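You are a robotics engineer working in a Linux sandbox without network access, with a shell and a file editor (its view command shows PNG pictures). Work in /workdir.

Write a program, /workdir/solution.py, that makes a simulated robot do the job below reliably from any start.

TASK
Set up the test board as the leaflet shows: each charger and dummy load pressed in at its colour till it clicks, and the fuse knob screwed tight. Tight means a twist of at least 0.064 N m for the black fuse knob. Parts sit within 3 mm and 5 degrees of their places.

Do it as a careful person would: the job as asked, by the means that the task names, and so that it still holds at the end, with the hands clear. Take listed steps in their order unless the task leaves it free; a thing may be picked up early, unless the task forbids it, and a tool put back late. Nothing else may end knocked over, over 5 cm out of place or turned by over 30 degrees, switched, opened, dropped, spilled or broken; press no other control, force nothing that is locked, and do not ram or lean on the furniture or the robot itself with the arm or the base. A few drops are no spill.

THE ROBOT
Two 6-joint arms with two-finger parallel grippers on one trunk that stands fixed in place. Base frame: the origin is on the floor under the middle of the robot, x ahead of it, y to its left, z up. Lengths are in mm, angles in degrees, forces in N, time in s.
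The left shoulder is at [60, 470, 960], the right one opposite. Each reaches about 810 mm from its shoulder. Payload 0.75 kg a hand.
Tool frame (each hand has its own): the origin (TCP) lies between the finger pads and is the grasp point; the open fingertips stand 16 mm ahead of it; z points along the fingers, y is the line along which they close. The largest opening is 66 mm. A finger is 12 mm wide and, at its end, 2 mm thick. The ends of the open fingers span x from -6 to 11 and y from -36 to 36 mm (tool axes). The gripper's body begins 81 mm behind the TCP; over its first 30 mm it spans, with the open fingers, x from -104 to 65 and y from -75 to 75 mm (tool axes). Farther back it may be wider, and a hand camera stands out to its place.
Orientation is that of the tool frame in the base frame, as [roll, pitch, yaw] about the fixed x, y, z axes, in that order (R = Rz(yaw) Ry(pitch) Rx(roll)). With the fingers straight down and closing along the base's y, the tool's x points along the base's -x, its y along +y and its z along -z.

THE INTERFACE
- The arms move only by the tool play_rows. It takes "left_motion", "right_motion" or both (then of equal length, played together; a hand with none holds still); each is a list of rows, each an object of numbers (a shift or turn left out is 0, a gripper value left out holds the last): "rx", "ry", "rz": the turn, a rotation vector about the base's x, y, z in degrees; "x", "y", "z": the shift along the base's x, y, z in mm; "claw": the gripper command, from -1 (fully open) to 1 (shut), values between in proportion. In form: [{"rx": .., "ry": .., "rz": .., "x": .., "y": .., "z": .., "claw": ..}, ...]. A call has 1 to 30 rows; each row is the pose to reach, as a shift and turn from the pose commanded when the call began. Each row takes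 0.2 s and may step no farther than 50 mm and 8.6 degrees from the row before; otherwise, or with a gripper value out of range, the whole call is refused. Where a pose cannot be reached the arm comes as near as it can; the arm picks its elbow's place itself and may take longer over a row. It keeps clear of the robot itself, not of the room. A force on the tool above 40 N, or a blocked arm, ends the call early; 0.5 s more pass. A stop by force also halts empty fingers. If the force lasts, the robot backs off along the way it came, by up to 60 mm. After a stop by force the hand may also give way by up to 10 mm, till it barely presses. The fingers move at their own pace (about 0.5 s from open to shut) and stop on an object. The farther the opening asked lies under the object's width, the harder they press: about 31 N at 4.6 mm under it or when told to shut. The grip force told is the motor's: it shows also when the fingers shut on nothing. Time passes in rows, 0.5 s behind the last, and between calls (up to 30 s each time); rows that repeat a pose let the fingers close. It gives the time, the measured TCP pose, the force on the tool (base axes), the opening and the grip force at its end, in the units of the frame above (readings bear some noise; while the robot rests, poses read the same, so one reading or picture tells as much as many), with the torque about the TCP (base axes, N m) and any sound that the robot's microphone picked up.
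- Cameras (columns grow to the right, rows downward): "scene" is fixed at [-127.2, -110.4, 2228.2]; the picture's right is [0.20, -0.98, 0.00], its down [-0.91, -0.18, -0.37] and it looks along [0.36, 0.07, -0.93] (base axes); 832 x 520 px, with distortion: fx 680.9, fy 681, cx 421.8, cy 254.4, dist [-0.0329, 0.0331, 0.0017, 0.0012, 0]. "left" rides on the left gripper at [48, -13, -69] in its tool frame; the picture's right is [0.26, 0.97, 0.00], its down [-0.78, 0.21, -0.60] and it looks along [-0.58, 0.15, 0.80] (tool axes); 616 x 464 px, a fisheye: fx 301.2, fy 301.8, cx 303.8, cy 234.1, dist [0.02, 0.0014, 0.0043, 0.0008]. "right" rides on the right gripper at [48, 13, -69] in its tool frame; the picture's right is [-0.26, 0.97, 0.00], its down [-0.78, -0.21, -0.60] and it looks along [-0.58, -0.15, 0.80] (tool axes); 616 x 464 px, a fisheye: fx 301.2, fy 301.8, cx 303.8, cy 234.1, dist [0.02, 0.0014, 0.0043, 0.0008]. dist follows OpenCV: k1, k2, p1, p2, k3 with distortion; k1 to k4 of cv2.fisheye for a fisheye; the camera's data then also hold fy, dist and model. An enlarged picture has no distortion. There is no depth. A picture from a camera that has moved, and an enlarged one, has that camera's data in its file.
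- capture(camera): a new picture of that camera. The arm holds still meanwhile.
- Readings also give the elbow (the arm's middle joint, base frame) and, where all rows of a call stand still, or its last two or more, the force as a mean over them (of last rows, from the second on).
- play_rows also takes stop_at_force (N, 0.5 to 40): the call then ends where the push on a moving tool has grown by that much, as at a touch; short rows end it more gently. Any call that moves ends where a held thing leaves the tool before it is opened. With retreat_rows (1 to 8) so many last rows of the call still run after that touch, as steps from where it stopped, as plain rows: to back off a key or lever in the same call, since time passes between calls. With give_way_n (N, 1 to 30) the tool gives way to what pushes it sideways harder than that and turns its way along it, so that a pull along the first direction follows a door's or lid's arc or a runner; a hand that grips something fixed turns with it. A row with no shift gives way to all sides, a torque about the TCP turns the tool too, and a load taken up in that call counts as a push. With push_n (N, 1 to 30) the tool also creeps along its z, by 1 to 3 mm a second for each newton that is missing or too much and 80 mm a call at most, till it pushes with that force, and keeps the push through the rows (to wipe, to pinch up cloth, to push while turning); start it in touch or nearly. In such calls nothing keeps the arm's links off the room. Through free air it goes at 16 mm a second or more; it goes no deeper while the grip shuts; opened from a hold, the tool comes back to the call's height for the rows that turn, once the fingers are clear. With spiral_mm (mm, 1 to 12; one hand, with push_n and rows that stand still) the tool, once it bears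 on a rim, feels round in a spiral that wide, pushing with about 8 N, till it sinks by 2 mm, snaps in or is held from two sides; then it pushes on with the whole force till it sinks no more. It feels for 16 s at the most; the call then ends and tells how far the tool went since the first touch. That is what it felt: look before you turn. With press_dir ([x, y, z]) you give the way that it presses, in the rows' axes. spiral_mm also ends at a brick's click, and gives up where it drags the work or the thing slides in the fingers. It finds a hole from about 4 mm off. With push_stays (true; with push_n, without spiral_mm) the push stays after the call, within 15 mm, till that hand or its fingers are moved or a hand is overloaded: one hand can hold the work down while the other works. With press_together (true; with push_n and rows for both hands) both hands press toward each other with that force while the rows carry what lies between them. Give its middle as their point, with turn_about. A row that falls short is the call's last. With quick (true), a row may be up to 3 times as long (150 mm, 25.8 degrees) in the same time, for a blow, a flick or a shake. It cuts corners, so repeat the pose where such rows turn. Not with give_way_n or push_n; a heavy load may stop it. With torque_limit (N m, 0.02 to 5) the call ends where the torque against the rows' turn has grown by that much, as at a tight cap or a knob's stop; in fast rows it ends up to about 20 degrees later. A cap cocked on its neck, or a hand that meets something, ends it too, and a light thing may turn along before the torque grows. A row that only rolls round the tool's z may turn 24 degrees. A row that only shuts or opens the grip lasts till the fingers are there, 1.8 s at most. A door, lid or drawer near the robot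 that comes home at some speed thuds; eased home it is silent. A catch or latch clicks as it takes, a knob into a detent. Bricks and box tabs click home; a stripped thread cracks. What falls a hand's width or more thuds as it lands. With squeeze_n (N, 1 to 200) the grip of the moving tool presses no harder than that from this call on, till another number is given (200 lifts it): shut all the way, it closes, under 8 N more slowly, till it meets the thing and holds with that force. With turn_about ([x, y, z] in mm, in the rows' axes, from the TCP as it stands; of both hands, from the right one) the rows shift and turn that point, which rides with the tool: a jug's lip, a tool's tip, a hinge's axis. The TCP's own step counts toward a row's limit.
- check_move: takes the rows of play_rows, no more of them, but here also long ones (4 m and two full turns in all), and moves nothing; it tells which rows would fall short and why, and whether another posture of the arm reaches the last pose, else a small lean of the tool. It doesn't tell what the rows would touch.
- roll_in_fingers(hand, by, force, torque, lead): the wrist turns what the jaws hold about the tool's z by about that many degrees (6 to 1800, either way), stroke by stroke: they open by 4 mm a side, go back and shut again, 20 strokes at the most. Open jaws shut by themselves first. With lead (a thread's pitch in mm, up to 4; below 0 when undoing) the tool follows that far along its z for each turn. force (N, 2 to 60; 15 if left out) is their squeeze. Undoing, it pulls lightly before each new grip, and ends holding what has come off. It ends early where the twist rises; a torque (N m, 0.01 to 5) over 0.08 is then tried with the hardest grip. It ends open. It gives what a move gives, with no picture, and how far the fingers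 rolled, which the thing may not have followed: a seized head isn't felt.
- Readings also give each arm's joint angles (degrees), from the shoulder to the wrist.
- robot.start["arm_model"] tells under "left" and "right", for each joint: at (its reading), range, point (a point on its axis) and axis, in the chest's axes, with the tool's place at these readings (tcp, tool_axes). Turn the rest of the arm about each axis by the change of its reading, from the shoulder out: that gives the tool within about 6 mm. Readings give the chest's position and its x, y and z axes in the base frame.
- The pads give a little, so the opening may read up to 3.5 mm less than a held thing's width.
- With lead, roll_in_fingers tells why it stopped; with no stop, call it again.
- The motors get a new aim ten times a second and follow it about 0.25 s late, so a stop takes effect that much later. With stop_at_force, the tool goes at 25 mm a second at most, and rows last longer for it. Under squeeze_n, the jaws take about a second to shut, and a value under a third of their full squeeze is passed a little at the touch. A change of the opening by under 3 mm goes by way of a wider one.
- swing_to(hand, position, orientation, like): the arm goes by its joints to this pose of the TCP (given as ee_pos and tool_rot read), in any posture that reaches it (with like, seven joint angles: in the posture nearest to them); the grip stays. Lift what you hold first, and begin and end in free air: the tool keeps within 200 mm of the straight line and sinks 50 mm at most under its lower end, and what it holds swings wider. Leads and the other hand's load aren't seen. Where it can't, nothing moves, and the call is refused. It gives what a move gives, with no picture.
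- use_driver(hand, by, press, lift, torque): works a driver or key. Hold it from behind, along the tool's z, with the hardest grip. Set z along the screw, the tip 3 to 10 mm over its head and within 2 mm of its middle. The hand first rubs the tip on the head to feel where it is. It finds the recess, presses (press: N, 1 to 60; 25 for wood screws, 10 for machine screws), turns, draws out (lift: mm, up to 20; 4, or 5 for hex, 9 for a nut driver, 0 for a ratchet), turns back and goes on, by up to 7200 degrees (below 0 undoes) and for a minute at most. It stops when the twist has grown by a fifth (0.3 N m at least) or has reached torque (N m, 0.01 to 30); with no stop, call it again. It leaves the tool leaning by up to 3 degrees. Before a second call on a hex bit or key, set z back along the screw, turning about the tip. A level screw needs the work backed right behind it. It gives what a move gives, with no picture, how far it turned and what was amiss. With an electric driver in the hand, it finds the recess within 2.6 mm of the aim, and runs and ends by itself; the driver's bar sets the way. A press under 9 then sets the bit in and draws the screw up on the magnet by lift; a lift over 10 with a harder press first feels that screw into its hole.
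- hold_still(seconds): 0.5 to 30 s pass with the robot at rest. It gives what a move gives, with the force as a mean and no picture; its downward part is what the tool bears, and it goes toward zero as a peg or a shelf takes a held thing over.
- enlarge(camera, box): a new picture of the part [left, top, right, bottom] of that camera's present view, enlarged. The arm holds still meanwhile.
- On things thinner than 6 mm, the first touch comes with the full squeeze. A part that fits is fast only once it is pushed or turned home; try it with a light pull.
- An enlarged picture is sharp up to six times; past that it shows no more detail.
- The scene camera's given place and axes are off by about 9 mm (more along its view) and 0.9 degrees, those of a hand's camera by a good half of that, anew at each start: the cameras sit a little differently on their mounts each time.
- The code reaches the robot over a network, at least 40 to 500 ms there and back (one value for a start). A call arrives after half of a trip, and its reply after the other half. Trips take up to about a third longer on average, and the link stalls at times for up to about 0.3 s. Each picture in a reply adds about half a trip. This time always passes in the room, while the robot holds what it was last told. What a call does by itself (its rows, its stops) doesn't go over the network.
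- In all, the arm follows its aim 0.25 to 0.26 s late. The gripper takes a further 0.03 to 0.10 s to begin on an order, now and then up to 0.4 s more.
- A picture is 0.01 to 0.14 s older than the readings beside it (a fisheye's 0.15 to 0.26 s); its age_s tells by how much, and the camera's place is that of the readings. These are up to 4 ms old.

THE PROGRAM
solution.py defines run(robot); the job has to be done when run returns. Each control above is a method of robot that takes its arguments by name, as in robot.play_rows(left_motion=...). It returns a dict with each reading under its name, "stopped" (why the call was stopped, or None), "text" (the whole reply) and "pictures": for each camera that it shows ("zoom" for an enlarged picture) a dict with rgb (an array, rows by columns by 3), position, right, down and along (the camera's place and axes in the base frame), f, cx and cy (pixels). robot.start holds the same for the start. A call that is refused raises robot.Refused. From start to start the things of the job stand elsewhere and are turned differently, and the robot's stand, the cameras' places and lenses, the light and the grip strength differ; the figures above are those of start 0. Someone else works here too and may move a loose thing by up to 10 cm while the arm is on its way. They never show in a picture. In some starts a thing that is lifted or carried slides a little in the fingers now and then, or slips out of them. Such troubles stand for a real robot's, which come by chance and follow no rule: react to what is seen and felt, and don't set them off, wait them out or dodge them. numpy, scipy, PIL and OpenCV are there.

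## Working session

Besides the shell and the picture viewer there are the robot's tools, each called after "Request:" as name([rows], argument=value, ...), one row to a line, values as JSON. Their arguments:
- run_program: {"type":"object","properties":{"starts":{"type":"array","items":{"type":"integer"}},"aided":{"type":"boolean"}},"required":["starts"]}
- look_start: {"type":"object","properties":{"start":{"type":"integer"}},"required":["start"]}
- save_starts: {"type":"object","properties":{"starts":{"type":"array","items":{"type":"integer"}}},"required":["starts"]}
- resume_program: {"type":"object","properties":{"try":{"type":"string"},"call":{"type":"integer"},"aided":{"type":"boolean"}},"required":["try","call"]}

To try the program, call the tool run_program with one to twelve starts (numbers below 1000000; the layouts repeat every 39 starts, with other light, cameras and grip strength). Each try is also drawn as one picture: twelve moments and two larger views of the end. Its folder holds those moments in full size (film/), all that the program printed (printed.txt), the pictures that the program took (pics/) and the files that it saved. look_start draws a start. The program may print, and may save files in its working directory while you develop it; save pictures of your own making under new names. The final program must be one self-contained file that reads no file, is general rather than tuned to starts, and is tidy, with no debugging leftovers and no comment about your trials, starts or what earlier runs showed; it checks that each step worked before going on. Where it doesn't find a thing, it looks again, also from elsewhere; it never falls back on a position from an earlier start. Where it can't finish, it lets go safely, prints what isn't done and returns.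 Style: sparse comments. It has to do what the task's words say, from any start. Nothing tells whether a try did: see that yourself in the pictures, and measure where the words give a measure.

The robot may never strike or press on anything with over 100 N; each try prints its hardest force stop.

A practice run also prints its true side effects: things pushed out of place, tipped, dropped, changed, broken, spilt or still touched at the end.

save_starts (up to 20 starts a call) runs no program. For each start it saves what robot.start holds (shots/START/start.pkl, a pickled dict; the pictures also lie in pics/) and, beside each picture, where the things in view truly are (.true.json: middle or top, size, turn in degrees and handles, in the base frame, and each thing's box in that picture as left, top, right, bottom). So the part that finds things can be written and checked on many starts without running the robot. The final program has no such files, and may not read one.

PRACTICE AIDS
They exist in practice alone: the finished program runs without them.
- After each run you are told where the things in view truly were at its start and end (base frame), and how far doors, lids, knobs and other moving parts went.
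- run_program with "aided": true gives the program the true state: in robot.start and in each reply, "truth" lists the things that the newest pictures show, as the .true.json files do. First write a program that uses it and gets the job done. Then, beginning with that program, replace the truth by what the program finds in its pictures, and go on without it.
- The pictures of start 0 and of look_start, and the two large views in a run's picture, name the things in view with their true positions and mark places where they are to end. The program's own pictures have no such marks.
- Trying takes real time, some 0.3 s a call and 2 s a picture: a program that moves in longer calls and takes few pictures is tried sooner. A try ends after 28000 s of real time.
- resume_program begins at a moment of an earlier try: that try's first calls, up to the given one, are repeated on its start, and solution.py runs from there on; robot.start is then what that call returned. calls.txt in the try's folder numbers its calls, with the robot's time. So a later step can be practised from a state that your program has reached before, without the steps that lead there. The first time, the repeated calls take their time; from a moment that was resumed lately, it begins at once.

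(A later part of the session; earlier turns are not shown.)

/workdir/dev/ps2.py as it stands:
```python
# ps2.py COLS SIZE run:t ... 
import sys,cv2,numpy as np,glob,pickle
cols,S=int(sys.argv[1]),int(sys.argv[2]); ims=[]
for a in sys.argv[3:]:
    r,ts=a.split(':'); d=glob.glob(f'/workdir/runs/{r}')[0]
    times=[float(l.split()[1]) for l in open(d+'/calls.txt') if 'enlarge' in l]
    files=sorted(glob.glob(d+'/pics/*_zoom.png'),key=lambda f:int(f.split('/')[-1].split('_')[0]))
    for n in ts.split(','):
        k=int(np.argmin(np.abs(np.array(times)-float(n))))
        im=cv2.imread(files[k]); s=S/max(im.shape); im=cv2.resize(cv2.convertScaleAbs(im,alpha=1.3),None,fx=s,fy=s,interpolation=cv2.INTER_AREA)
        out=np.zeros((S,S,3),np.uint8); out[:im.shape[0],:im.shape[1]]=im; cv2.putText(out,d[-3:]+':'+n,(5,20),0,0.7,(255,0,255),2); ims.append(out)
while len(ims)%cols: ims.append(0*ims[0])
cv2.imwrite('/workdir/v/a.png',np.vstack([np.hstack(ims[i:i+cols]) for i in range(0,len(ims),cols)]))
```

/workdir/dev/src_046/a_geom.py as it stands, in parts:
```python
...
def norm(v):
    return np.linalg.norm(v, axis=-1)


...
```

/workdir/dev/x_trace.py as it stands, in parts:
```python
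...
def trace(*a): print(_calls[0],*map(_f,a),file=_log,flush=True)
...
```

Request:
run_program(starts=[249,250,238,242,255,260,263,268])

```text
start 249: the program ran to its end; ended at 1106 s after 554 calls; force stops 0; side effects: none; picture: runs/047_start249/film.png
truly, at the start (base frame, mm): test board middle [547.0, 21.0, 772.0], turned 25.0 degrees; red charger middle [540.0, 148.0, 762.0], turned 135.0 degrees; red dummy load middle [478.0, -374.0, 792.0], turned -98.0 degrees; white charger middle [494.0, 451.0, 762.0], turned -89.0 degrees; white dummy load middle [618.0, -324.0, 792.0], turned -98.0 degrees; blue charger middle [707.0, 241.0, 762.0], turned 120.0 degrees; blue dummy load middle [487.0, -306.0, 792.0], turned -98.0 degrees; yellow charger middle [658.0, 403.0, 762.0], turned -100.0 degrees; yellow dummy load middle [544.0, -382.0, 792.0], turned -98.0 degrees; green charger middle [494.0, 266.0, 788.0], turned -90.0 degrees; green dummy load middle [552.0, -315.0, 792.0], turned -98.0 degrees; black fuse knob middle [729.0, -360.0, 763.0], turned 65.0 degrees; charger block middle [560.0, 300.0, 763.0], turned -90.0 degrees; load block middle [548.0, -349.0, 763.0], turned -98.0 degrees
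truly, at the end (base frame, mm): test board middle [375.0, -181.0, 772.0], turned 54.0 degrees; red charger middle [278.0, -296.0, 807.0], turned 54.0 degrees; red dummy load middle [278.0, -296.0, 855.0], turned -126.0 degrees; white charger middle [314.0, -247.0, 808.0], turned -126.0 degrees; white dummy load middle [315.0, -246.0, 855.0], turned -126.0 degrees; blue charger middle [349.0, -199.0, 808.0], turned -126.0 degrees; blue dummy load middle [350.0, -199.0, 855.0], turned -126.0 degrees; yellow charger middle [385.0, -151.0, 808.0], turned 54.0 degrees; yellow dummy load middle [385.0, -151.0, 855.0], turned -126.0 degrees; green charger middle [420.0, -103.0, 808.0], turned 54.0 degrees; green dummy load middle [420.0, -103.0, 855.0], turned -126.0 degrees; black fuse knob middle [458.0, -52.0, 795.0], turned 65.0 degrees; free end of the full spare tape roll middle [374.0, 689.0, 984.0], turned to 0.0 degrees (shut -10.0, open 178.0); full spare tape roll middle [360.0, 750.0, 984.0], turned -90.0 degrees
truly, parts that move: free end of the full spare tape roll turns from -10 (shut) to 178 (open) degrees: 0 at the start, 0 to 0 on the way, 0 at the end; gashed adapter box lid turns from 0 (shut) to 170 (open) degrees: -0 at the start, -0 to -0 on the way, -0 at the end; flat adapter box lid turns from 0 (shut) to 170 (open) degrees: -0 at the start, -0 to -0 on the way, -0 at the end; long box lid turns from 0 (shut) to 170 (open) degrees: -0 at the start, -0 to -0 on the way, -0 at the end; small flat box lid turns from 0 (shut) to 170 (open) degrees: -0 at the start, -0 to -0 on the way, -0 at the end; twelve volt two amp adapter box lid turns from 0 (shut) to 170 (open) degrees: -0 at the start, -0 to -0 on the way, -0 at the end
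Trying again: the red charger is no longer where it was
Trying again: the yellow charger did not find its hole
Trying again: the yellow charger did not find its hole
Trying again: the red load did not find its hole
The board is set up.

start 250: the program ran to its end; ended at 737 s after 382 calls; force stops 0; side effects: none; picture: runs/047_start250/film.png
truly, at the start (base frame, mm): test board middle [522.0, 20.0, 772.0], turned -176.0 degrees; red charger middle [513.0, 230.0, 762.0], turned -123.0 degrees; red dummy load middle [409.0, -253.0, 792.0], turned -108.0 degrees; white charger middle [354.0, 395.0, 762.0], turned -34.0 degrees; white dummy load middle [556.0, -230.0, 792.0], turned -108.0 degrees; blue charger middle [657.0, 291.0, 762.0], turned -160.0 degrees; blue dummy load middle [431.0, -189.0, 792.0], turned -108.0 degrees; yellow charger middle [510.0, 384.0, 788.0], turned -90.0 degrees; yellow dummy load middle [472.0, -274.0, 792.0], turned -108.0 degrees; green charger middle [444.0, 316.0, 788.0], turned -90.0 degrees; green dummy load middle [493.0, -210.0, 792.0], turned -108.0 degrees; black fuse knob middle [651.0, -224.0, 769.0], turned 27.0 degrees; charger block middle [510.0, 350.0, 763.0], turned -90.0 degrees; load block middle [483.0, -242.0, 763.0], turned -108.0 degrees; packing tape roll middle [563.0, 541.0, 774.0], turned -96.0 degrees; free end of the full spare tape roll middle [324.0, 740.0, 984.0], turned to 0.0 degrees (shut -10.0, open 178.0)
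truly, at the end (base frame, mm): test board middle [414.0, -19.0, 772.0], turned -173.0 degrees; red charger middle [565.0, -10.0, 808.0], turned 7.0 degrees; red dummy load middle [565.0, -10.0, 855.0], turned -173.0 degrees; white charger middle [505.0, -17.0, 808.0], turned 7.0 degrees; white dummy load middle [505.0, -17.0, 855.0], turned -173.0 degrees; blue charger middle [446.0, -25.0, 808.0], turned 7.0 degrees; blue dummy load middle [446.0, -25.0, 855.0], turned -173.0 degrees; yellow charger middle [386.0, -32.0, 808.0], turned 7.0 degrees; yellow dummy load middle [386.0, -32.0, 855.0], turned -173.0 degrees; green charger middle [326.0, -40.0, 808.0], turned -173.0 degrees; green dummy load middle [326.0, -40.0, 855.0], turned -173.0 degrees; black fuse knob middle [264.0, -48.0, 795.0], turned -57.0 degrees; free end of the full spare tape roll middle [324.0, 740.0, 984.0], turned to 0.0 degrees (shut -10.0, open 178.0); full spare tape roll middle [310.0, 800.0, 984.0], turned -90.0 degrees; charger block middle [510.0, 350.0, 763.0], turned -90.0 degrees
truly, parts that move: free end of the full spare tape roll turns from -10 (shut) to 178 (open) degrees: 0 at the start, 0 to 0 on the way, 0 at the end; gashed adapter box lid turns from 0 (shut) to 170 (open) degrees: -0 at the start, -0 to -0 on the way, -0 at the end; flat adapter box lid turns from 0 (shut) to 170 (open) degrees: -0 at the start, -0 to -0 on the way, -0 at the end; long box lid turns from 0 (shut) to 170 (open) degrees: -0 at the start, -0 to -0 on the way, -0 at the end; small flat box lid turns from 0 (shut) to 170 (open) degrees: -0 at the start, -0 to -0 on the way, -0 at the end
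Trying again: the green load did not go home
The board is set up.

start 238: the program ran to its end; ended at 931 s after 489 calls; force stops 0; side effects: none; picture: runs/047_start238/film.png
truly, at the start (base frame, mm): test board middle [618.0, 36.0, 772.0], turned 16.0 degrees; red charger middle [601.0, 309.0, 788.0], turned -89.0 degrees; red dummy load middle [481.0, -318.0, 792.0], turned -95.0 degrees; white charger middle [579.0, 455.0, 762.0], turned 85.0 degrees; white dummy load middle [619.0, -262.0, 792.0], turned -95.0 degrees; blue charger middle [712.0, 218.0, 762.0], turned 169.0 degrees; blue dummy load middle [487.0, -250.0, 792.0], turned -95.0 degrees; yellow charger middle [600.0, 377.0, 788.0], turned -89.0 degrees; yellow dummy load middle [547.0, -324.0, 792.0], turned -95.0 degrees; green charger middle [535.0, 307.0, 788.0], turned -89.0 degrees; green dummy load middle [553.0, -256.0, 792.0], turned -95.0 degrees; black fuse knob middle [705.0, -369.0, 769.0], turned 167.0 degrees; charger block middle [601.0, 343.0, 763.0], turned -89.0 degrees
truly, at the end (base frame, mm): test board middle [385.0, -166.0, 772.0], turned 69.0 degrees; red charger middle [321.0, -302.0, 808.0], turned -111.0 degrees; red dummy load middle [321.0, -303.0, 855.0], turned -111.0 degrees; white charger middle [343.0, -246.0, 808.0], turned 69.0 degrees; white dummy load middle [343.0, -246.0, 855.0], turned -110.0 degrees; blue charger middle [365.0, -190.0, 808.0], turned -111.0 degrees; blue dummy load middle [365.0, -189.0, 855.0], turned -111.0 degrees; yellow charger middle [387.0, -134.0, 808.0], turned -111.0 degrees; yellow dummy load middle [387.0, -134.0, 855.0], turned -111.0 degrees; green charger middle [408.0, -79.0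, 808.0], turned -111.0 degrees; green dummy load middle [408.0, -79.0, 855.0], turned -111.0 degrees; black fuse knob middle [431.0, -20.0, 795.0], turned 87.0 degrees; twelve volt two amp adapter box middle [200.0, 810.0, 984.0], turned -87.0 degrees; free end of the full spare tape roll middle [424.0, 739.0, 984.0], turned to 0.0 degrees (shut -10.0, open 178.0); full spare tape roll middle [410.0, 800.0, 984.0], turned -90.0 degrees
truly, parts that move: free end of the full spare tape roll turns from -10 (shut) to 178 (open) degrees: 0 at the start, 0 to 0 on the way, 0 at the end; gashed adapter box lid turns from 0 (shut) to 170 (open) degrees: -0 at the start, -0 to -0 on the way, -0 at the end; flat adapter box lid turns from 0 (shut) to 170 (open) degrees: -0 at the start, -0 to -0 on the way, -0 at the end; long box lid turns from 0 (shut) to 170 (open) degrees: -0 at the start, -0 to -0 on the way, -0 at the end; small flat box lid turns from 0 (shut) to 170 (open) degrees: -0 at the start, -0 to -0 on the way, -0 at the end
Trying again: the green load did not go home
The board is set up.

start 242: the program ran to its end; ended at 967 s after 498 calls; force stops 0; side effects: none; picture: runs/047_start242/film.png
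truly, at the start (base frame, mm): test board middle [414.0, 79.0, 772.0], turned -28.0 degrees; red charger middle [459.0, 267.0, 762.0], turned 154.0 degrees; red dummy load middle [341.0, -231.0, 792.0], turned -94.0 degrees; white charger middle [394.0, 434.0, 788.0], turned -90.0 degrees; white dummy load middle [477.0, -172.0, 792.0], turned -94.0 degrees; blue charger middle [601.0, 363.0, 762.0], turned 23.0 degrees; blue dummy load middle [345.0, -163.0, 792.0], turned -94.0 degrees; yellow charger middle [374.0, 541.0, 762.0], turned 42.0 degrees; yellow dummy load middle [407.0, -236.0, 792.0], turned -94.0 degrees; green charger middle [394.0, 366.0, 788.0], turned -90.0 degrees; green dummy load middle [411.0, -168.0, 792.0], turned -94.0 degrees; black fuse knob middle [586.0, -128.0, 769.0], turned 18.0 degrees; load block middle [409.0, -202.0, 763.0], turned -94.0 degrees; charger block middle [460.0, 400.0, 763.0], turned -90.0 degrees
truly, at the end (base frame, mm): test board middle [384.0, 40.0, 772.0], turned 31.0 degrees; red charger middle [250.0, -28.0, 808.0], turned 31.0 degrees; red dummy load middle [252.0, -27.0, 856.0], turned -149.0 degrees; white charger middle [302.0, 3.0, 808.0], turned 31.0 degrees; white dummy load middle [302.0, 3.0, 855.0], turned -149.0 degrees; blue charger middle [353.0, 34.0, 808.0], turned -149.0 degrees; blue dummy load middle [353.0, 34.0, 855.0], turned -150.0 degrees; yellow charger middle [405.0, 64.0, 808.0], turned -149.0 degrees; yellow dummy load middle [405.0, 64.0, 855.0], turned -149.0 degrees; green charger middle [456.0, 95.0, 808.0], turned 31.0 degrees; green dummy load middle [457.0, 96.0, 855.0], turned -149.0 degrees; black fuse knob middle [510.0, 127.0, 795.0], turned -94.0 degrees;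 free end of the full spare tape roll middle [274.0, 790.0, 984.0], turned to 0.0 degrees (shut -10.0, open 178.0); full spare tape roll middle [260.0, 850.0, 984.0], turned -90.0 degrees; charger block middle [460.0, 400.0, 763.0], turned -90.0 degrees
truly, parts that move: free end of the full spare tape roll turns from -10 (shut) to 178 (open) degrees: 0 at the start, 0 to 0 on the way, 0 at the end; gashed adapter box lid turns from 0 (shut) to 170 (open) degrees: -0 at the start, -0 to -0 on the way, -0 at the end; flat adapter box lid turns from 0 (shut) to 170 (open) degrees: -0 at the start, -0 to -0 on the way, -0 at the end; long box lid turns from 0 (shut) to 170 (open) degrees: -0 at the start, -0 to -0 on the way, -0 at the end; small flat box lid turns from 0 (shut) to 170 (open) degrees: -0 at the start, -0 to -0 on the way, -0 at the end; free end of the packing tape roll turns from -10 (shut) to 178 (open) degrees: 0 at the start, 0 to 0 on the way, 0 at the end
Trying again: there is no way to mount the black knob
Trying again: there is no way to mount the black knob
Trying again: there is no way to mount the black knob
Trying again: there is no way to mount the black knob
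Trying again: there is no way to mount the black knob
Trying again: there is no way to mount the black knob
Trying again: there is no way to mount the black knob
Trying again: the black knob is no longer where it was
The board is set up.

start 255: the program ran to its end; ended at 852 s after 370 calls; force stops 0; side effects: none; picture: runs/047_start255/film.png
truly, at the start (base frame, mm): test board middle [568.0, 97.0, 772.0], turned 164.0 degrees; red charger middle [560.0, 266.0, 788.0], turned -90.0 degrees; red dummy load middle [505.0, -378.0, 792.0], turned -70.0 degrees; white charger middle [387.0, 404.0, 762.0], turned 117.0 degrees; white dummy load middle [606.0, -269.0, 792.0], turned -70.0 degrees; blue charger middle [626.0, 266.0, 788.0], turned -90.0 degrees; blue dummy load middle [482.0, -314.0, 792.0], turned -70.0 degrees; yellow charger middle [498.0, 453.0, 762.0], turned 128.0 degrees; yellow dummy load middle [567.0, -355.0, 792.0], turned -70.0 degrees; green charger middle [494.0, 266.0, 788.0], turned -90.0 degrees; green dummy load middle [544.0, -291.0, 792.0], turned -70.0 degrees; black fuse knob middle [711.0, -283.0, 763.0], turned -93.0 degrees; charger block middle [560.0, 300.0, 763.0], turned -90.0 degrees
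truly, at the end (base frame, mm): test board middle [418.0, -15.0, 772.0], turned -167.0 degrees; red charger middle [566.0, 8.0, 807.0], turned -167.0 degrees; red dummy load middle [566.0, 8.0, 855.0], turned 14.0 degrees; white charger middle [508.0, -5.0, 808.0], turned -167.0 degrees; white dummy load middle [508.0, -5.0, 855.0], turned -167.0 degrees; blue charger middle [450.0, -18.0, 808.0], turned -167.0 degrees; blue dummy load middle [450.0, -18.0, 855.0], turned 12.0 degrees; yellow charger middle [391.0, -31.0, 808.0], turned 13.0 degrees; yellow dummy load middle [391.0, -31.0, 855.0], turned 13.0 degrees; green charger middle [332.0, -44.0, 808.0], turned 13.0 degrees; green dummy load middle [332.0, -44.0, 855.0], turned 13.0 degrees; black fuse knob middle [271.0, -58.0, 795.0], turned 81.0 degrees; free end of the full spare tape roll middle [374.0, 689.0, 984.0], turned to 0.0 degrees (shut -10.0, open 178.0); twelve volt two amp adapter box lid middle [150.0, 764.0, 1008.0], turned to -0.0 degrees (shut 0.0, open 170.0); twelve volt two amp adapter box middle [150.0, 760.0, 984.0], turned -87.0 degrees; full spare tape roll middle [360.0, 750.0, 984.0], turned -90.0 degrees
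truly, parts that move: free end of the full spare tape roll turns from -10 (shut) to 178 (open) degrees: 0 at the start, 0 to 0 on the way, 0 at the end; twelve volt two amp adapter box lid turns from 0 (shut) to 170 (open) degrees: -0 at the start, -0 to -0 on the way, -0 at the end; flat adapter box lid turns from 0 (shut) to 170 (open) degrees: -0 at the start, -0 to -0 on the way, -0 at the end; long box lid turns from 0 (shut) to 170 (open) degrees: -0 at the start, -0 to -0 on the way, -0 at the end; small flat box lid turns from 0 (shut) to 170 (open) degrees: -0 at the start, -0 to -0 on the way, -0 at the end; gashed adapter box lid turns from 0 (shut) to 170 (open) degrees: -0 at the start, -0 to -0 on the way, -0 at the end
The board is set up.

start 260: the program ran to its end; ended at 905 s after 479 calls; force stops 0; side effects: none; picture: runs/047_start260/film.png
truly, at the start (base frame, mm): test board middle [595.0, 68.0, 772.0], turned 50.0 degrees; red charger middle [610.0, 316.0, 788.0], turned -90.0 degrees; red dummy load middle [503.0, -282.0, 792.0], turned -112.0 degrees; white charger middle [455.0, 385.0, 762.0], turned -87.0 degrees; white dummy load middle [651.0, -269.0, 792.0], turned -112.0 degrees; blue charger middle [763.0, 301.0, 762.0], turned 2.0 degrees; blue dummy load middle [528.0, -219.0, 792.0], turned -112.0 degrees; yellow charger middle [541.0, 461.0, 762.0], turned 57.0 degrees; yellow dummy load middle [564.0, -307.0, 792.0], turned -112.0 degrees; green charger middle [544.0, 316.0, 788.0], turned -90.0 degrees; green dummy load middle [589.0, -244.0, 792.0], turned -112.0 degrees; black fuse knob middle [748.0, -274.0, 769.0], turned -156.0 degrees; load block middle [577.0, -276.0, 763.0], turned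 -112.0 degrees; charger block middle [610.0, 350.0, 763.0], turned -90.0 degrees
truly, at the end (base frame, mm): test board middle [397.0, -177.0, 772.0], turned 66.0 degrees; red charger middle [327.0, -310.0, 807.0], turned -114.0 degrees; red dummy load middle [327.0, -310.0, 855.0], turned -113.0 degrees; white charger middle [351.0, -255.0, 808.0], turned -114.0 degrees; white dummy load middle [352.0, -253.0, 855.0], turned -113.0 degrees; blue charger middle [375.0, -200.0, 808.0], turned -114.0 degrees; blue dummy load middle [376.0, -200.0, 855.0], turned -114.0 degrees; yellow charger middle [400.0, -145.0, 808.0], turned -114.0 degrees; yellow dummy load middle [400.0, -145.0, 855.0], turned -114.0 degrees; green charger middle [424.0, -91.0, 808.0], turned -114.0 degrees; green dummy load middle [424.0, -91.0, 855.0], turned -113.0 degrees; black fuse knob middle [449.0, -33.0, 795.0], turned 162.0 degrees; twelve volt two amp adapter box lid middle [200.0, 814.0, 1008.0], turned to -0.0 degrees (shut 0.0, open 170.0); twelve volt two amp adapter box middle [200.0, 810.0, 984.0], turned -87.0 degrees; free end of the full spare tape roll middle [424.0, 740.0, 984.0], turned to 0.0 degrees (shut -10.0, open 178.0); full spare tape roll middle [410.0, 800.0, 984.0], turned -90.0 degrees
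truly, parts that move: free end of the full spare tape roll turns from -10 (shut) to 178 (open) degrees: 0 at the start, 0 to 0 on the way, 0 at the end; twelve volt two amp adapter box lid turns from 0 (shut) to 170 (open) degrees: -0 at the start, -0 to -0 on the way, -0 at the end; flat adapter box lid turns from 0 (shut) to 170 (open) degrees: -0 at the start, -0 to -0 on the way, -0 at the end; small flat box lid turns from 0 (shut) to 170 (open) degrees: -0 at the start, -0 to -0 on the way, -0 at the end; long box lid turns from 0 (shut) to 170 (open) degrees: -0 at the start, -0 to -0 on the way, -0 at the end; gashed adapter box lid turns from 0 (shut) to 170 (open) degrees: -0 at the start, -0 to -0 on the way, -0 at the end
Trying again: the blue charger did not go home
Trying again: the black knob did not go home
The board is set up.

start 263: the program ran to its end; ended at 868 s after 438 calls; force stops 0; side effects: none; picture: runs/047_start263/film.png
truly, at the start (base frame, mm): test board middle [503.0, 35.0, 772.0], turned -136.0 degrees; red charger middle [510.0, 266.0, 788.0], turned -90.0 degrees; red dummy load middle [416.0, -310.0, 792.0], turned -109.0 degrees; white charger middle [423.0, 423.0, 762.0], turned -30.0 degrees; white dummy load middle [563.0, -288.0, 792.0], turned -109.0 degrees; blue charger middle [607.0, 417.0, 762.0], turned -10.0 degrees; blue dummy load middle [438.0, -246.0, 792.0], turned -109.0 degrees; yellow charger middle [499.0, 420.0, 762.0], turned -98.0 degrees; yellow dummy load middle [479.0, -331.0, 792.0], turned -109.0 degrees; green charger middle [444.0, 266.0, 788.0], turned -90.0 degrees; green dummy load middle [501.0, -267.0, 792.0], turned -109.0 degrees; black fuse knob middle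 [542.0, -352.0, 775.0], turned -109.0 degrees; charger block middle [510.0, 300.0, 763.0], turned -90.0 degrees; load block middle [490.0, -299.0, 763.0], turned -109.0 degrees; free end of the full spare tape roll middle [324.0, 690.0, 984.0], turned to 0.0 degrees (shut -10.0, open 178.0); packing tape roll middle [618.0, 521.0, 774.0], turned -86.0 degrees
truly, at the end (base frame, mm): test board middle [396.0, -2.0, 772.0], turned -149.0 degrees; red charger middle [530.0, 68.0, 808.0], turned -149.0 degrees; red dummy load middle [530.0, 68.0, 855.0], turned -148.0 degrees; white charger middle [478.0, 37.0, 807.0], turned 31.0 degrees; white dummy load middle [478.0, 37.0, 855.0], turned -148.0 degrees; blue charger middle [427.0, 5.0, 808.0], turned -149.0 degrees; blue dummy load middle [427.0, 5.0, 855.0], turned -148.0 degrees; yellow charger middle [376.0, -26.0, 808.0], turned -149.0 degrees; yellow dummy load middle [376.0, -26.0, 855.0], turned -149.0 degrees; green charger middle [325.0, -57.0, 808.0], turned -149.0 degrees; green dummy load middle [325.0, -57.0, 855.0], turned -149.0 degrees; black fuse knob middle [271.0, -90.0, 795.0], turned 136.0 degrees; free end of the full spare tape roll middle [324.0, 690.0, 984.0], turned to 0.0 degrees (shut -10.0, open 178.0); full spare tape roll middle [310.0, 750.0, 984.0], turned -90.0 degrees; twelve volt two amp adapter box lid middle [100.0, 764.0, 1008.0], turned to -0.0 degrees (shut 0.0, open 170.0); twelve volt two amp adapter box middle [100.0, 760.0, 984.0], turned -87.0 degrees
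truly, parts that move: free end of the full spare tape roll turns from -10 (shut) to 178 (open) degrees: 0 at the start, 0 to 0 on the way, 0 at the end; twelve volt two amp adapter box lid turns from 0 (shut) to 170 (open) degrees: -0 at the start, -0 to -0 on the way, -0 at the end; flat adapter box lid turns from 0 (shut) to 170 (open) degrees: -0 at the start, -0 to -0 on the way, -0 at the end; long box lid turns from 0 (shut) to 170 (open) degrees: -0 at the start, -0 to -0 on the way, -0 at the end; small flat box lid turns from 0 (shut) to 170 (open) degrees: -0 at the start, -0 to -0 on the way, -0 at the end; gashed adapter box lid turns from 0 (shut) to 170 (open) degrees: -0 at the start, -0 to -0 on the way, -0 at the end; free end of the packing tape roll turns from -10 (shut) to 178 (open) degrees: 0 at the start, 0 to 0 on the way, 0 at the end
Trying again: the knob did not get tight
The board is set up.

start 268: the program ran to its end; ended at 809 s after 393 calls; force stops 0; side effects: none; picture: runs/047_start268/film.png
truly, at the start (base frame, mm): test board middle [503.0, -28.0, 772.0], turned 173.0 degrees; red charger middle [588.0, 182.0, 762.0], turned -58.0 degrees; red dummy load middle [511.0, -365.0, 792.0], turned -59.0 degrees; white charger middle [493.0, 358.0, 788.0], turned -95.0 degrees; white dummy load middle [590.0, -239.0, 792.0], turned -59.0 degrees; blue charger middle [712.0, 159.0, 762.0], turned -141.0 degrees; blue dummy load middle [476.0, -307.0, 792.0], turned -59.0 degrees; yellow charger middle [558.0, 352.0, 788.0], turned -95.0 degrees; yellow dummy load middle [568.0, -331.0, 792.0], turned -59.0 degrees; green charger middle [480.0, 182.0, 762.0], turned 137.0 degrees; green dummy load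 middle [533.0, -273.0, 792.0], turned -59.0 degrees; black fuse knob middle [624.0, -297.0, 775.0], turned -59.0 degrees; load block middle [550.0, -302.0, 763.0], turned -59.0 degrees; charger block middle [556.0, 318.0, 763.0], turned -95.0 degrees
truly, at the end (base frame, mm): test board middle [443.0, 6.0, 772.0], turned 166.0 degrees; red charger middle [586.0, -40.0, 808.0], turned 166.0 degrees; red dummy load middle [586.0, -40.0, 855.0], turned -14.0 degrees; white charger middle [527.0, -26.0, 808.0], turned -14.0 degrees; white dummy load middle [527.0, -26.0, 855.0], turned -15.0 degrees; blue charger middle [470.0, -11.0, 808.0], turned -14.0 degrees; blue dummy load middle [470.0, -11.0, 855.0], turned -13.0 degrees; yellow charger middle [411.0, 4.0, 808.0], turned -14.0 degrees; yellow dummy load middle [411.0, 4.0, 855.0], turned -14.0 degrees; green charger middle [353.0, 19.0, 808.0], turned -14.0 degrees; green dummy load middle [353.0, 19.0, 855.0], turned -14.0 degrees; black fuse knob middle [292.0, 34.0, 795.0], turned -88.0 degrees; free end of the full spare tape roll middle [374.0, 690.0, 984.0], turned to 0.0 degrees (shut -10.0, open 178.0); twelve volt two amp adapter box lid middle [150.0, 764.0, 1008.0], turned to -0.0 degrees (shut 0.0, open 170.0); twelve volt two amp adapter box middle [150.0, 760.0, 984.0], turned -87.0 degrees; full spare tape roll middle [360.0, 750.0, 984.0], turned -90.0 degrees
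truly, parts that move: free end of the full spare tape roll turns from -10 (shut) to 178 (open) degrees: 0 at the start, 0 to 0 on the way, 0 at the end; twelve volt two amp adapter box lid turns from 0 (shut) to 170 (open) degrees: -0 at the start, -0 to -0 on the way, -0 at the end; flat adapter box lid turns from 0 (shut) to 170 (open) degrees: -0 at the start, -0 to -0 on the way, -0 at the end; gashed adapter box lid turns from 0 (shut) to 170 (open) degrees: -0 at the start, -0 to -0 on the way, -0 at the end; long box lid turns from 0 (shut) to 170 (open) degrees: -0 at the start, -0 to -0 on the way, -0 at the end; small flat box lid turns from 0 (shut) to 170 (open) degrees: -0 at the start, -0 to -0 on the way, -0 at the end; free end of the packing tape roll turns from -10 (shut) to 178 (open) degrees: 0 at the start, 0 to 0 on the way, 0 at the end
Trying again: the fingers did not get down around the red charger
Trying again: the knob did not get tight
The board is set up.
```

```bash
cd /workdir; cp -r dev/src dev/src_047; ls runs/047_start242/film; sed -n '/refined red load/,$p' runs/047_start242/trace.txt | grep -v stroke | cut -c1-170 | head -120
```

```text
00_0s.png
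01_46s.png
02_73s.png
03_125s.png
04_183s.png
05_254s.png
06_315s.png
07_435s.png
08_600s.png
09_782s.png
10_869s.png
11_967s.png
675 refined red load True (2.62 1.67)
682 gripped red load right 0.91 12.90 (14 14) [ 41. 20.18 115.19 -0.29 44.41 -46.59]
682 plan 0 10.47 False
687 held red load 0.82 98 [-0.62 0.2 -0.17] [-0.26 -0.26 -0.03]
687 seat 0.92 108 [-0.26 2.73 0.09] [-1. 1.99 0.05]
698 hover 1.50 [0.11 1.23 5.07] [65.78 32.36 77.14 1.01 72.15 32.95]
700 in [-0.86 0.08 -1.62]
701 down 6.50 [-0.74 0.02 -5.53]
703 SOUND ['heard: snap']
703 pressed 9 True
703 home True [-0.25 -0.08 -6.72]
707 --- advance wall 1134 cpu 49
711 refined yellow load True (1.73 1.87)
717 gripped yellow load right 0.67 12.70 (14 14) [ 24.03 22.63 114.81 35.97 36.79 -92.01]
717 plan 24 10.20 False
723 held yellow load 0.84 102 [ 0.08 -0.22 -0.14] [ 0.25 -0.18 0.16]
723 seat 0.85 99 [-0.75 -0.34 0.1 ] [-0.09 -0.17 -0.18]
727 hover 0.83 [-0.78 -0.78 4.42] [ 60.9 49.88 48.04 -13.34 62.22 32.4 ]
728 in [ 0.55 -0.08 -2.92]
730 SOUND ['heard: snap']
730 down 6.50 [ 0.51 -0.26 -6.62]
731 pressed 9 True
731 home True [ 0.44 -0.1 -6.82]
736 --- advance wall 1182 cpu 49
741 refined green load True (2.27 0.72)
748 gripped green load right 0.95 12.90 (14 14) [ 26.09 28.17 113.91 69.98 36.53 -118.77]
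748 plan 41 8.53 False
755 held green load 0.92 110 [ 1.07 -0.28 2.98] [-0.06 -0.27 0.01]
755 seat 0.89 93 [-0.27 -0.28 -0.55] [-0.16 -0. -0.08]
759 hover 0.60 [-0.89 -0.12 5.66] [ 60.58 52.84 48.26 -27.5 45.34 41.81]
760 in [-1.12 -0.38 -0.25]
762 down 6.50 [-1.83 -0.57 -0.72]
764 SOUND ['heard: snap']
764 pressed 9 True
764 home True [-1.62 0.06 -5.93]
769 --- advance wall 1234 cpu 50
769 cost now 9.00
769 TROUBLE there is no way to mount the black knob
769 --- advance wall 1235 cpu 51
769 cost now 9.00
769 TROUBLE there is no way to mount the black knob
769 --- advance wall 1235 cpu 51
769 cost now 9.00
769 TROUBLE there is no way to mount the black knob
769 --- advance wall 1236 cpu 52
769 cost now 9.00
769 TROUBLE there is no way to mount the black knob
769 --- advance wall 1236 cpu 52
769 cost now 9.00
769 TROUBLE there is no way to mount the black knob
769 --- advance wall 1237 cpu 53
769 cost now 9.00
769 TROUBLE there is no way to mount the black knob
769 --- advance wall 1237 cpu 53
769 cost now 9.00
769 TROUBLE there is no way to mount the black knob
769 --- advance wall 1238 cpu 54
769 cost now 9.00
782 refined black knob True (1.52 4.26)
790 gripped black knob right 0.78 24.40 (26 27) [ 42.98 52.32 69.56 -47.69 41.62 -104.85]
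790 plan 41 18.19 True
798 held black knob 0.78 72 [-0.68 0.13 2.28] [ 0.2 -0.05 0.16]
807 --- advance wall 1286 cpu 55
823 refined black knob False (0.00 0.00)
823 TROUBLE the black knob is no longer where it was
827 --- advance wall 1314 cpu 56
835 refined black knob True (0.48 2.53)
842 gripped black knob left 0.69 24.40 (26 26) [-60.25 37.68 100.54 28.44 69.86 30.84]
842 plan 55 7.43 False
849 held black knob 0.62 87 [ 0.77 -0.45 0.41] [ 0.67 0.53 -0.98]
849 seat 0.97 77 [-0.72 1.12 -0.15] [0.06 0. 0. ]
854 hover 0.75 [-1.87 -0.82 5.78] [-19.79 50.15 69.98 -59.97 70.6 113.27]
856 in [-0.21 -0.97 -3.39]
857 down 8 [-0.55 -1.15 -7.22]
865 hover 0.90 [-1.3 -0.49 -6.38] [-19.79 51.66 69.64 -60.34 70.28 113.89]
866 in [ 0.51 -0.72 -12.53]
867 down 15.00 [ 0.72 -0.91 -14.47]
869 pressed 4 False
869 home False [ 0.96 -1.04 -15.38]
877 knob 0.84 80 [-0.55 0.23 2.2 ] 84 left
954 shows red load 0.65 34 [1.12 1.12 1.72]
963 shows red load 0.66 71 [-0.86 0.06 0.22]
963 shows white load 0.72 96 [0.34 0.75 3.68]
963 shows blue load 0.81 107 [ 0.03 -0.88 0.01]
963 shows yellow load 0.83 108 [ 0.21 -0.62 0.08]
963 shows green load 0.78 103 [-0.1 0.71 3.72]
```

```bash
cd /workdir; for s in 263 268; do sed -n '/^[0-9]* knob /,$p' runs/047_start$s/trace.txt | cut -c1-90; done; grep -A12 "refined white load" runs/047_start260/trace.txt | cut -c1-150
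```

```text
714 knob 0.87 84 [0.28 0.99 2.64] 84 right
725 stroke 84 25.00 0.19 0.46 [-2.6 0.38 -2.21]
729 stroke 168 25.00 0.14 0.60 [-0.8 0.03 -2.03]
734 stroke 252 24.80 0.17 0.68 [-0.82 -0.06 -1.92]
739 stroke 336 24.60 0.14 0.49 [-0.82 -0.04 -1.71]
744 stroke 420 24.60 0.20 0.72 [ 0.09 0.03 -1.82]
748 stroke 504 25.20 0.11 0.53 [-0.11 0.12 -1.73]
753 stroke 588 24.70 0.17 0.83 [-1.32 0.06 -1.61]
757 stroke 672 24.70 0.16 0.36 [-0.02 -0.18 -1.63]
761 stroke 702 24.80 0.17 0.60 [-0.23 -0.17 -1.42]
765 stroke 732 24.80 0.07 0.07 [-0.43 -0.17 -1.32]
769 stroke 762 25.00 0.09 0.07 [-0.43 -0.17 -1.22]
773 stroke 792 25.00 0.25 0.42 [-0.12 -0.08 -1.13]
777 stroke 822 25.00 0.21 0.44 [ 0.99 0.2 -0.63]
781 stroke 852 25.00 0.14 0.32 [-0.02 0.02 -0.83]
785 stroke 882 25.00 0.13 0.26 [-0.53 -0.06 -0.62]
789 stroke 912 25.00 0.18 0.31 [ 0.68 0.1 -0.23]
793 stroke 942 25.00 0.18 0.32 [-0.02 0.22 -0.13]
797 stroke 972 25.00 0.06 0.57 [ 1.29 0.29 -0.14]
801 stroke 1002 25.00 0.20 0.53 [0.79 0.29 0.06]
806 stroke 1032 25.00 0.08 0.35 [1.09 0.29 0.16]
810 stroke 1062 24.90 0.25 0.48 [-0.34 0.03 0.28]
813 stroke 1092 24.90 0.26 0.74 [0.17 0.12 0.38]
816 TROUBLE the knob did not get tight
822 knob 0.82 80 [ 0.62 0.59 -1.65] 84 right
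833 stroke 1122 25.00 0.28 0.52 [-0.87 0.34 0.28]
837 stroke 1152 25.00 0.20 0.55 [-0.78 0.33 0.58]
843 shows red load 0.89 41 [-1.11 -0.45 -0.26]
858 shows red load 0.98 118 [-0.16 -0.89 -0.68]
858 shows white load 0.92 110 [ 0.3 0.3 -0.02]
858 shows blue load 0.90 108 [-0.48 0.14 1.79]
858 shows yellow load 0.91 99 [ 0.72 0.34 -0.1 ]
858 shows green load 1.00 108 [ 1.12 0.41 -0.18]
647 knob 0.82 80 [-0. 0.29 1.65] 84 left
661 stroke 84 25.10 0.10 0.09 [0.47 1.28 0.83]
665 stroke 168 25.10 0.09 0.19 [0.76 0.97 0.82]
670 stroke 252 25.10 0.15 0.21 [0.77 0.57 0.82]
674 stroke 336 25.10 0.17 0.19 [0.48 1.08 0.85]
679 stroke 420 24.80 0.16 0.50 [0.48 1.08 0.45]
684 stroke 504 24.70 0.16 0.58 [0.48 1.28 0.15]
689 stroke 588 24.70 0.15 0.49 [0.67 0.98 0.14]
693 stroke 672 25.00 0.17 0.39 [ 0.67 0.98 -0.16]
697 stroke 702 24.90 0.15 0.26 [0.66 0.58 0.33]
701 stroke 732 24.90 0.24 0.40 [ 1.05 0.38 -0.09]
705 stroke 762 25.10 0.20 0.43 [0.36 0.78 0.03]
709 stroke 792 25.10 0.22 0.75 [ 0.17 0.89 -0.17]
713 stroke 822 25.10 0.16 0.48 [ 0.65 0.58 -0.08]
717 stroke 852 25.10 0.16 0.22 [0.65 0.68 0.02]
721 stroke 882 24.90 0.21 0.15 [1.14 0.38 0.11]
726 stroke 912 25.00 0.10 0.32 [0.75 0.58 0.32]
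730 stroke 942 25.00 0.19 0.23 [0.84 0.58 0.41]
734 stroke 972 25.00 0.15 0.33 [0.94 0.48 0.51]
738 stroke 1002 25.00 0.18 0.30 [1.44 0.07 0.6 ]
742 stroke 1032 25.00 0.14 0.17 [1.04 0.27 0.51]
746 stroke 1062 24.90 0.20 0.20 [0.85 0.78 0.52]
750 stroke 1092 24.90 0.23 0.40 [0.75 0.88 0.62]
754 TROUBLE the knob did not get tight
760 knob 0.75 72 [-0.01 0.48 -2.29] 84 left
772 stroke 1122 24.70 0.21 0.14 [-0.03 1.29 0.33]
775 stroke 1152 24.70 0.21 0.41 [0.48 0.98 0.42]
780 stroke 1182 24.70 0.22 0.32 [0.56 0.98 0.51]
784 stroke 1212 24.70 0.26 0.29 [0.57 1.08 0.62]
787 stroke 1242 24.70 0.24 0.36 [0.27 1.28 0.73]
795 shows red load 0.00 0 [0. 0. 0.]
804 shows red load 0.98 119 [-0.06 0.16 0.13]
804 shows white load 0.84 81 [-1.07 1.12 3.7 ]
804 shows blue load 0.75 92 [0.59 0.15 0.02]
804 shows yellow load 0.97 106 [ 0.36 0.89 -0.08]
804 shows green load 0.94 101 [ 0.05 -0.09 4.1 ]
716 refined white load True (4.10 0.73)
724 gripped white load right 0.48 20.70 (22 22) [ 23.91 52.87 56.64 -19.67 53.74 57.21]
724 plan 24 10.51 False
730 held white load 0.96 126 [-0.36 0.37 0.43] [ 0.17 -0.11 -0.1 ]
730 seat 0.89 120 [-0.4 0.09 -0.56] [-1.47 -0.6 0.11]
739 hover 1.07 [-1.83 1.03 4.9 ] [ 49.83 6.41 121.54 -30.73 49.3 95.05]
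741 in [-0.94 0.64 -1.12]
742 down 6.50 [-0.46 1.42 -5.68]
744 SOUND ['heard: snap']
744 pressed 9 True
744 home True [-0.22 0.99 -6.6 ]
749 --- advance wall 1270 cpu 37
749 cost now 1.42
```

```bash
cd /workdir; python3 dev/ps2.py 3 500 '047*242:687,954,963' '047*260:730,885,900'; tail -8 runs/047_start260/trace.txt
```

```text
885 stroke 774 25.00 0.24 0.90 [-0.32 0.04 1.54]
888 stroke 804 25.00 0.25 0.60 [-0.41 -0.36 1.05]
892 stroke 834 25.00 0.27 0.72 [-0.8 -1.47 0.87]
900 shows red load 0.93 112 [ 0.35 -0.12 -0.26]
900 shows white load 0.94 102 [ 0.81 1. -0.19]
900 shows blue load 0.96 104 [-0.08 0.76 3.82]
900 shows yellow load 0.97 105 [ 0.45 0.19 -0.03]
900 shows green load 0.73 79 [-0.96 -0.81 3.62]
```

View /workdir/v/a.png

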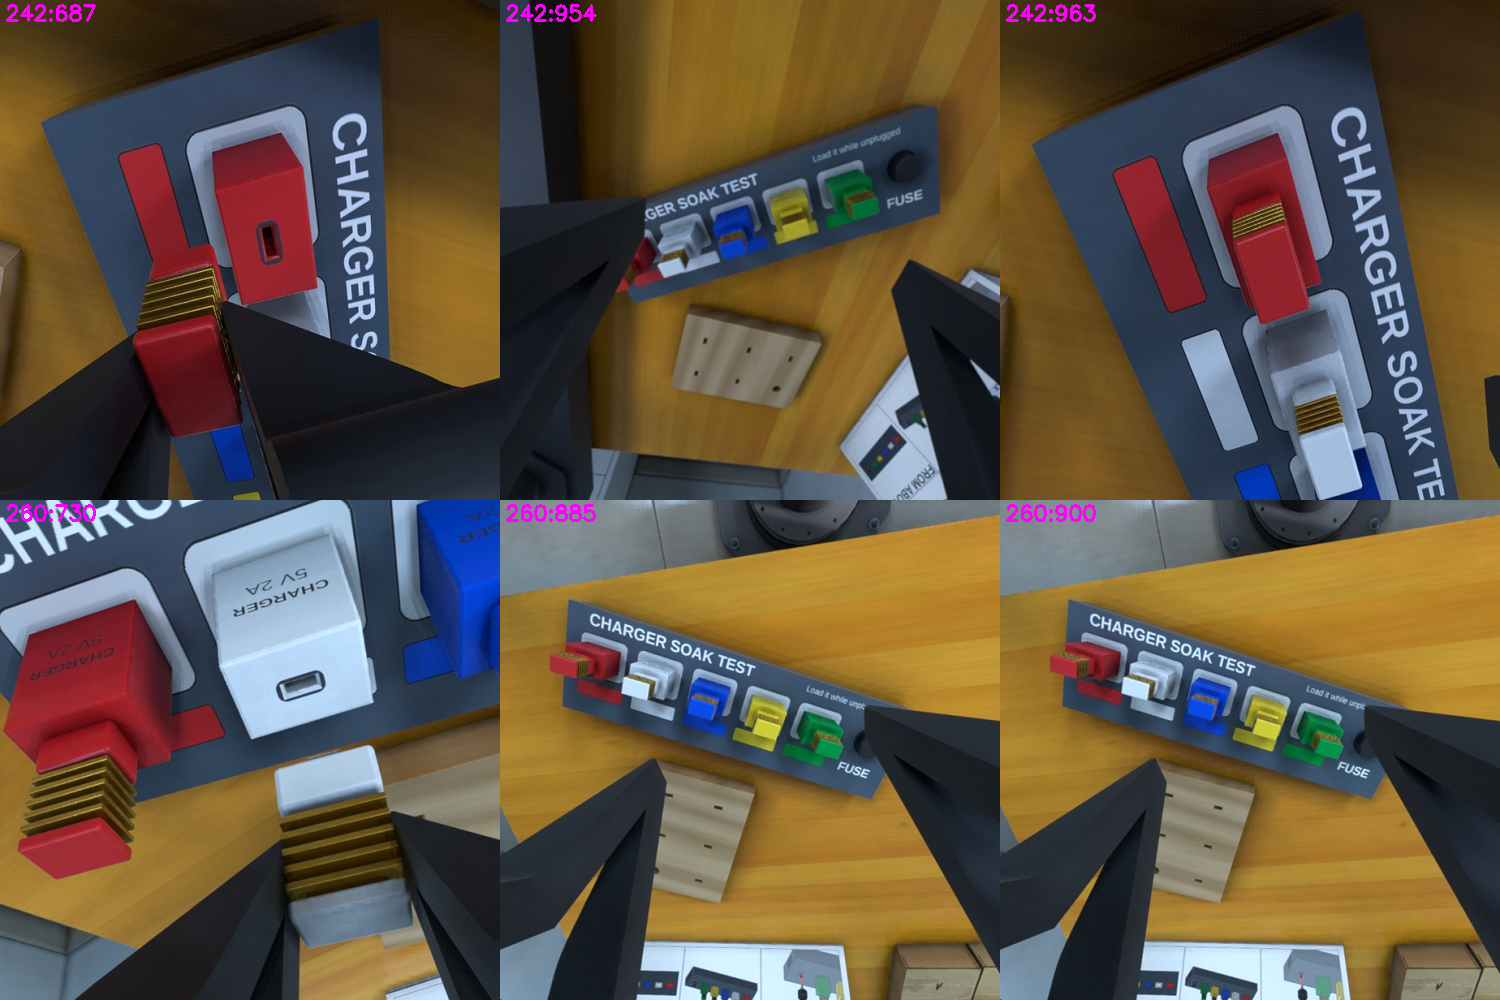

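```bash
cd /workdir/dev; cat > t103.py <<'EOF'
import glob,sys,numpy as np
np.set_printoptions(precision=1,suppress=True)
other=[]
for d in sorted(sum((glob.glob('/workdir/runs/'+g) for g in sys.argv[1:]),[])):
    try: L=[l.replace('[',' ').replace(']',' ').split() for l in open(d+'/trace.txt')]
    except: continue
    tows={}; name=None
    for w in L:
        if w[1]=='tow': c=w[3]; tows[c]=dict(side=w[5],a=np.array(w[7:9],float),b=np.array(w[10:12],float),lean=np.degrees(np.arccos(-float(w[13]))),H=[])
        if w[1]=='haul': tows[c]['H'].append(np.array(w[2:11],float))
        if w[1]=='held': name=w[2:4]
        if w[1]=='seat' and name[1]=='load':
            r=np.array(w[7:10],float); lean=np.array([r[1],-r[0]])
            if name[0] in tows and tows[name[0]]['H']:
                t=tows[name[0]]; H=t['H']; x=-150+60*['red','white','blue','yellow','green'].index(name[0])
                P=[h[:2]+x*np.array([np.cos(np.radians(h[2])),np.sin(np.radians(h[2]))]) for h in H]
                way=P[-1]-P[max(-3,-len(P))]; way/=np.linalg.norm(way)+1e-9; a=np.radians(H[-1][2]); B=np.array([[np.cos(a),np.sin(a)],[-np.sin(a),np.cos(a)]])
                print(d[-3:],name[0].ljust(6),t['side'].ljust(5),'hand lean %2.0f'%t['lean'],'share',w[2],'tilt %.1f'%np.linalg.norm(lean),'along tow %.1f'%(lean@way),'in board',B@lean,'way in board',B@way)
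            else: other.append(np.linalg.norm(lean))
print('others',len(other),np.percentile(other,[50,90,97,100]))
EOF
python3 t103.py '037*' '040*' '045*' '046*' '047*'
```

```text
195 green  right hand lean 11 share 0.87 tilt 0.3 along tow -0.2 in board [-0.2 -0.2] way in board [ 1.  -0.1]
195 red    left  hand lean  0 share 0.77 tilt 0.3 along tow 0.3 in board [-0.2 -0.3] way in board [-0.1 -1. ]
196 green  right hand lean 41 share 0.93 tilt 0.3 along tow 0.3 in board [ 0.2 -0.3] way in board [ 0.4 -0.9]
196 red    left  hand lean  0 share 0.99 tilt 1.6 along tow 1.4 in board [-1.1  1.2] way in board [-0.9  0.4]
197 red    left  hand lean  0 share 0.88 tilt 0.6 along tow 0.4 in board [-0.3 -0.5] way in board [ 0.2 -1. ]
198 green  left  hand lean  0 share 0.94 tilt 0.4 along tow 0.4 in board [0.4 0. ] way in board [ 1.  -0.1]
200 green  right hand lean 24 share 0.94 tilt 0.2 along tow 0.1 in board [ 0.2 -0.1] way in board [0.9 0.4]
201 green  right hand lean  0 share 0.91 tilt 0.5 along tow 0.3 in board [ 0.3 -0.4] way in board [ 1.  -0.2]
205 red    left  hand lean  0 share 0.99 tilt 1.3 along tow -0.4 in board [-0.7  1. ] way in board [-0.6 -0.8]
207 green  right hand lean 24 share 0.83 tilt 0.8 along tow 0.6 in board [0.  0.8] way in board [0.7 0.7]
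208 red    left  hand lean  0 share 0.84 tilt 0.2 along tow 0.1 in board [-0.1  0. ] way in board [-0.7 -0.7]
212 green  right hand lean  0 share 0.93 tilt 1.1 along tow 1.0 in board [ 1.1 -0.1] way in board [1.  0.2]
213 red    left  hand lean 24 share 0.94 tilt 1.2 along tow 1.1 in board [-1.2 -0.1] way in board [-0.9  0.4]
214 green  right hand lean  0 share 0.97 tilt 0.7 along tow 0.6 in board [0.1 0.6] way in board [0.6 0.8]
216 green  right hand lean 48 share 0.97 tilt 0.1 along tow 0.1 in board [0.1 0. ] way in board [0.9 0.5]
217 green  right hand lean 24 share 0.93 tilt 0.7 along tow -0.1 in board [-0.4  0.6] way in board [0.9 0.4]
218 red    right hand lean  0 share 0.85 tilt 1.7 along tow 1.7 in board [-1.7  0.2] way in board [-1.  -0.1]
219 white  left  hand lean 34 share 0.76 tilt 0.1 along tow 0.1 in board [-0.   0.1] way in board [0. 1.]
222 green  left  hand lean  0 share 0.94 tilt 0.6 along tow 0.5 in board [0.2 0.6] way in board [0.8 0.5]
223 green  left  hand lean  0 share 0.92 tilt 0.3 along tow 0.1 in board [0.3 0.1] way in board [ 0.5 -0.9]
225 red    left  hand lean 11 share 0.88 tilt 0.3 along tow 0.2 in board [ 0.1 -0.3] way in board [-0.5 -0.9]
226 green  right hand lean 11 share 0.88 tilt 0.2 along tow 0.1 in board [ 0.2 -0. ] way in board [0.7 0.7]
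227 green  left  hand lean 11 share 0.91 tilt 0.1 along tow 0.0 in board [0. 0.] way in board [0.3 1. ]
227 white  right hand lean  0 share 0.85 tilt 1.6 along tow 1.2 in board [-1.3  0.9] way in board [-1.  -0.2]
227 red    right hand lean 24 share 0.93 tilt 0.2 along tow -0.2 in board [-0.1 -0.1] way in board [0.5 0.9]
228 green  right hand lean 11 share 0.92 tilt 1.1 along tow 1.0 in board [1.  0.2] way in board [0.9 0.4]
230 green  left  hand lean  0 share 0.91 tilt 0.8 along tow 0.5 in board [0.8 0.3] way in board [ 0.9 -0.5]
231 green  left  hand lean  0 share 0.93 tilt 1.0 along tow 1.0 in board [1.  0.1] way in board [ 1. -0.]
232 green  right hand lean 24 share 0.88 tilt 0.1 along tow 0.0 in board [-0.   0.1] way in board [0.5 0.9]
245 red    left  hand lean  0 share 1.00 tilt 1.4 along tow -1.0 in board [-0.1  1.4] way in board [-0.6 -0.8]
248 white  right hand lean 24 share 0.90 tilt 0.8 along tow 0.6 in board [-0.8  0.3] way in board [-0.9 -0.5]
248 green  left  hand lean 24 share 0.87 tilt 0.4 along tow 0.3 in board [0.3 0.2] way in board [0.3 0.9]
238 red    right hand lean 24 share 0.88 tilt 1.0 along tow 1.0 in board [-0.9 -0.4] way in board [-0.9 -0.3]
238 green  left  hand lean 34 share 0.93 tilt 0.8 along tow -0.8 in board [-0.1 -0.8] way in board [0.3 1. ]
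238 green  left  hand lean 34 share 0.94 tilt 0.4 along tow 0.0 in board [-0.3  0.1] way in board [0.3 1. ]
238 white  right hand lean  0 share 0.84 tilt 0.7 along tow 0.2 in board [ 0.  -0.7] way in board [-1.  -0.3]
242 white  right hand lean 41 share 0.93 tilt 0.4 along tow -0.3 in board [0.  0.4] way in board [-0.5 -0.9]
242 green  left  hand lean 34 share 0.89 tilt 0.2 along tow 0.2 in board [-0.   0.2] way in board [-0.1  1. ]
249 red    right hand lean  0 share 0.59 tilt 0.8 along tow 0.8 in board [-0.7 -0.5] way in board [-0.9 -0.3]
249 red    right hand lean  0 share 0.91 tilt 0.7 along tow 0.3 in board [-0.1 -0.7] way in board [-0.9 -0.3]
249 green  left  hand lean 41 share 1.00 tilt 1.0 along tow -0.4 in board [-0.5 -0.9] way in board [-0.6  0.8]
250 green  right hand lean 11 share 0.93 tilt 0.4 along tow 0.3 in board [ 0.3 -0.1] way in board [1.  0.2]
250 green  right hand lean 11 share 0.95 tilt 0.3 along tow -0.3 in board [-0.3 -0.2] way in board [1.  0.2]
255 green  right hand lean 48 share 0.87 tilt 0.6 along tow 0.6 in board [ 0.6 -0. ] way in board [0.9 0.4]
260 red    right hand lean  0 share 0.92 tilt 1.0 along tow 0.9 in board [-1.  -0.1] way in board [-0.9  0.4]
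263 green  right hand lean 24 share 0.92 tilt 0.9 along tow 0.8 in board [0.4 0.8] way in board [0.5 0.8]
263 red    left  hand lean 48 share 0.87 tilt 0.3 along tow -0.3 in board [ 0.  -0.3] way in board [-0.6  0.8]
268 green  left  hand lean 11 share 0.93 tilt 0.3 along tow 0.1 in board [0.2 0.2] way in board [ 0.9 -0.4]
others 137 [0.4 1.  1.4 2.2]
```

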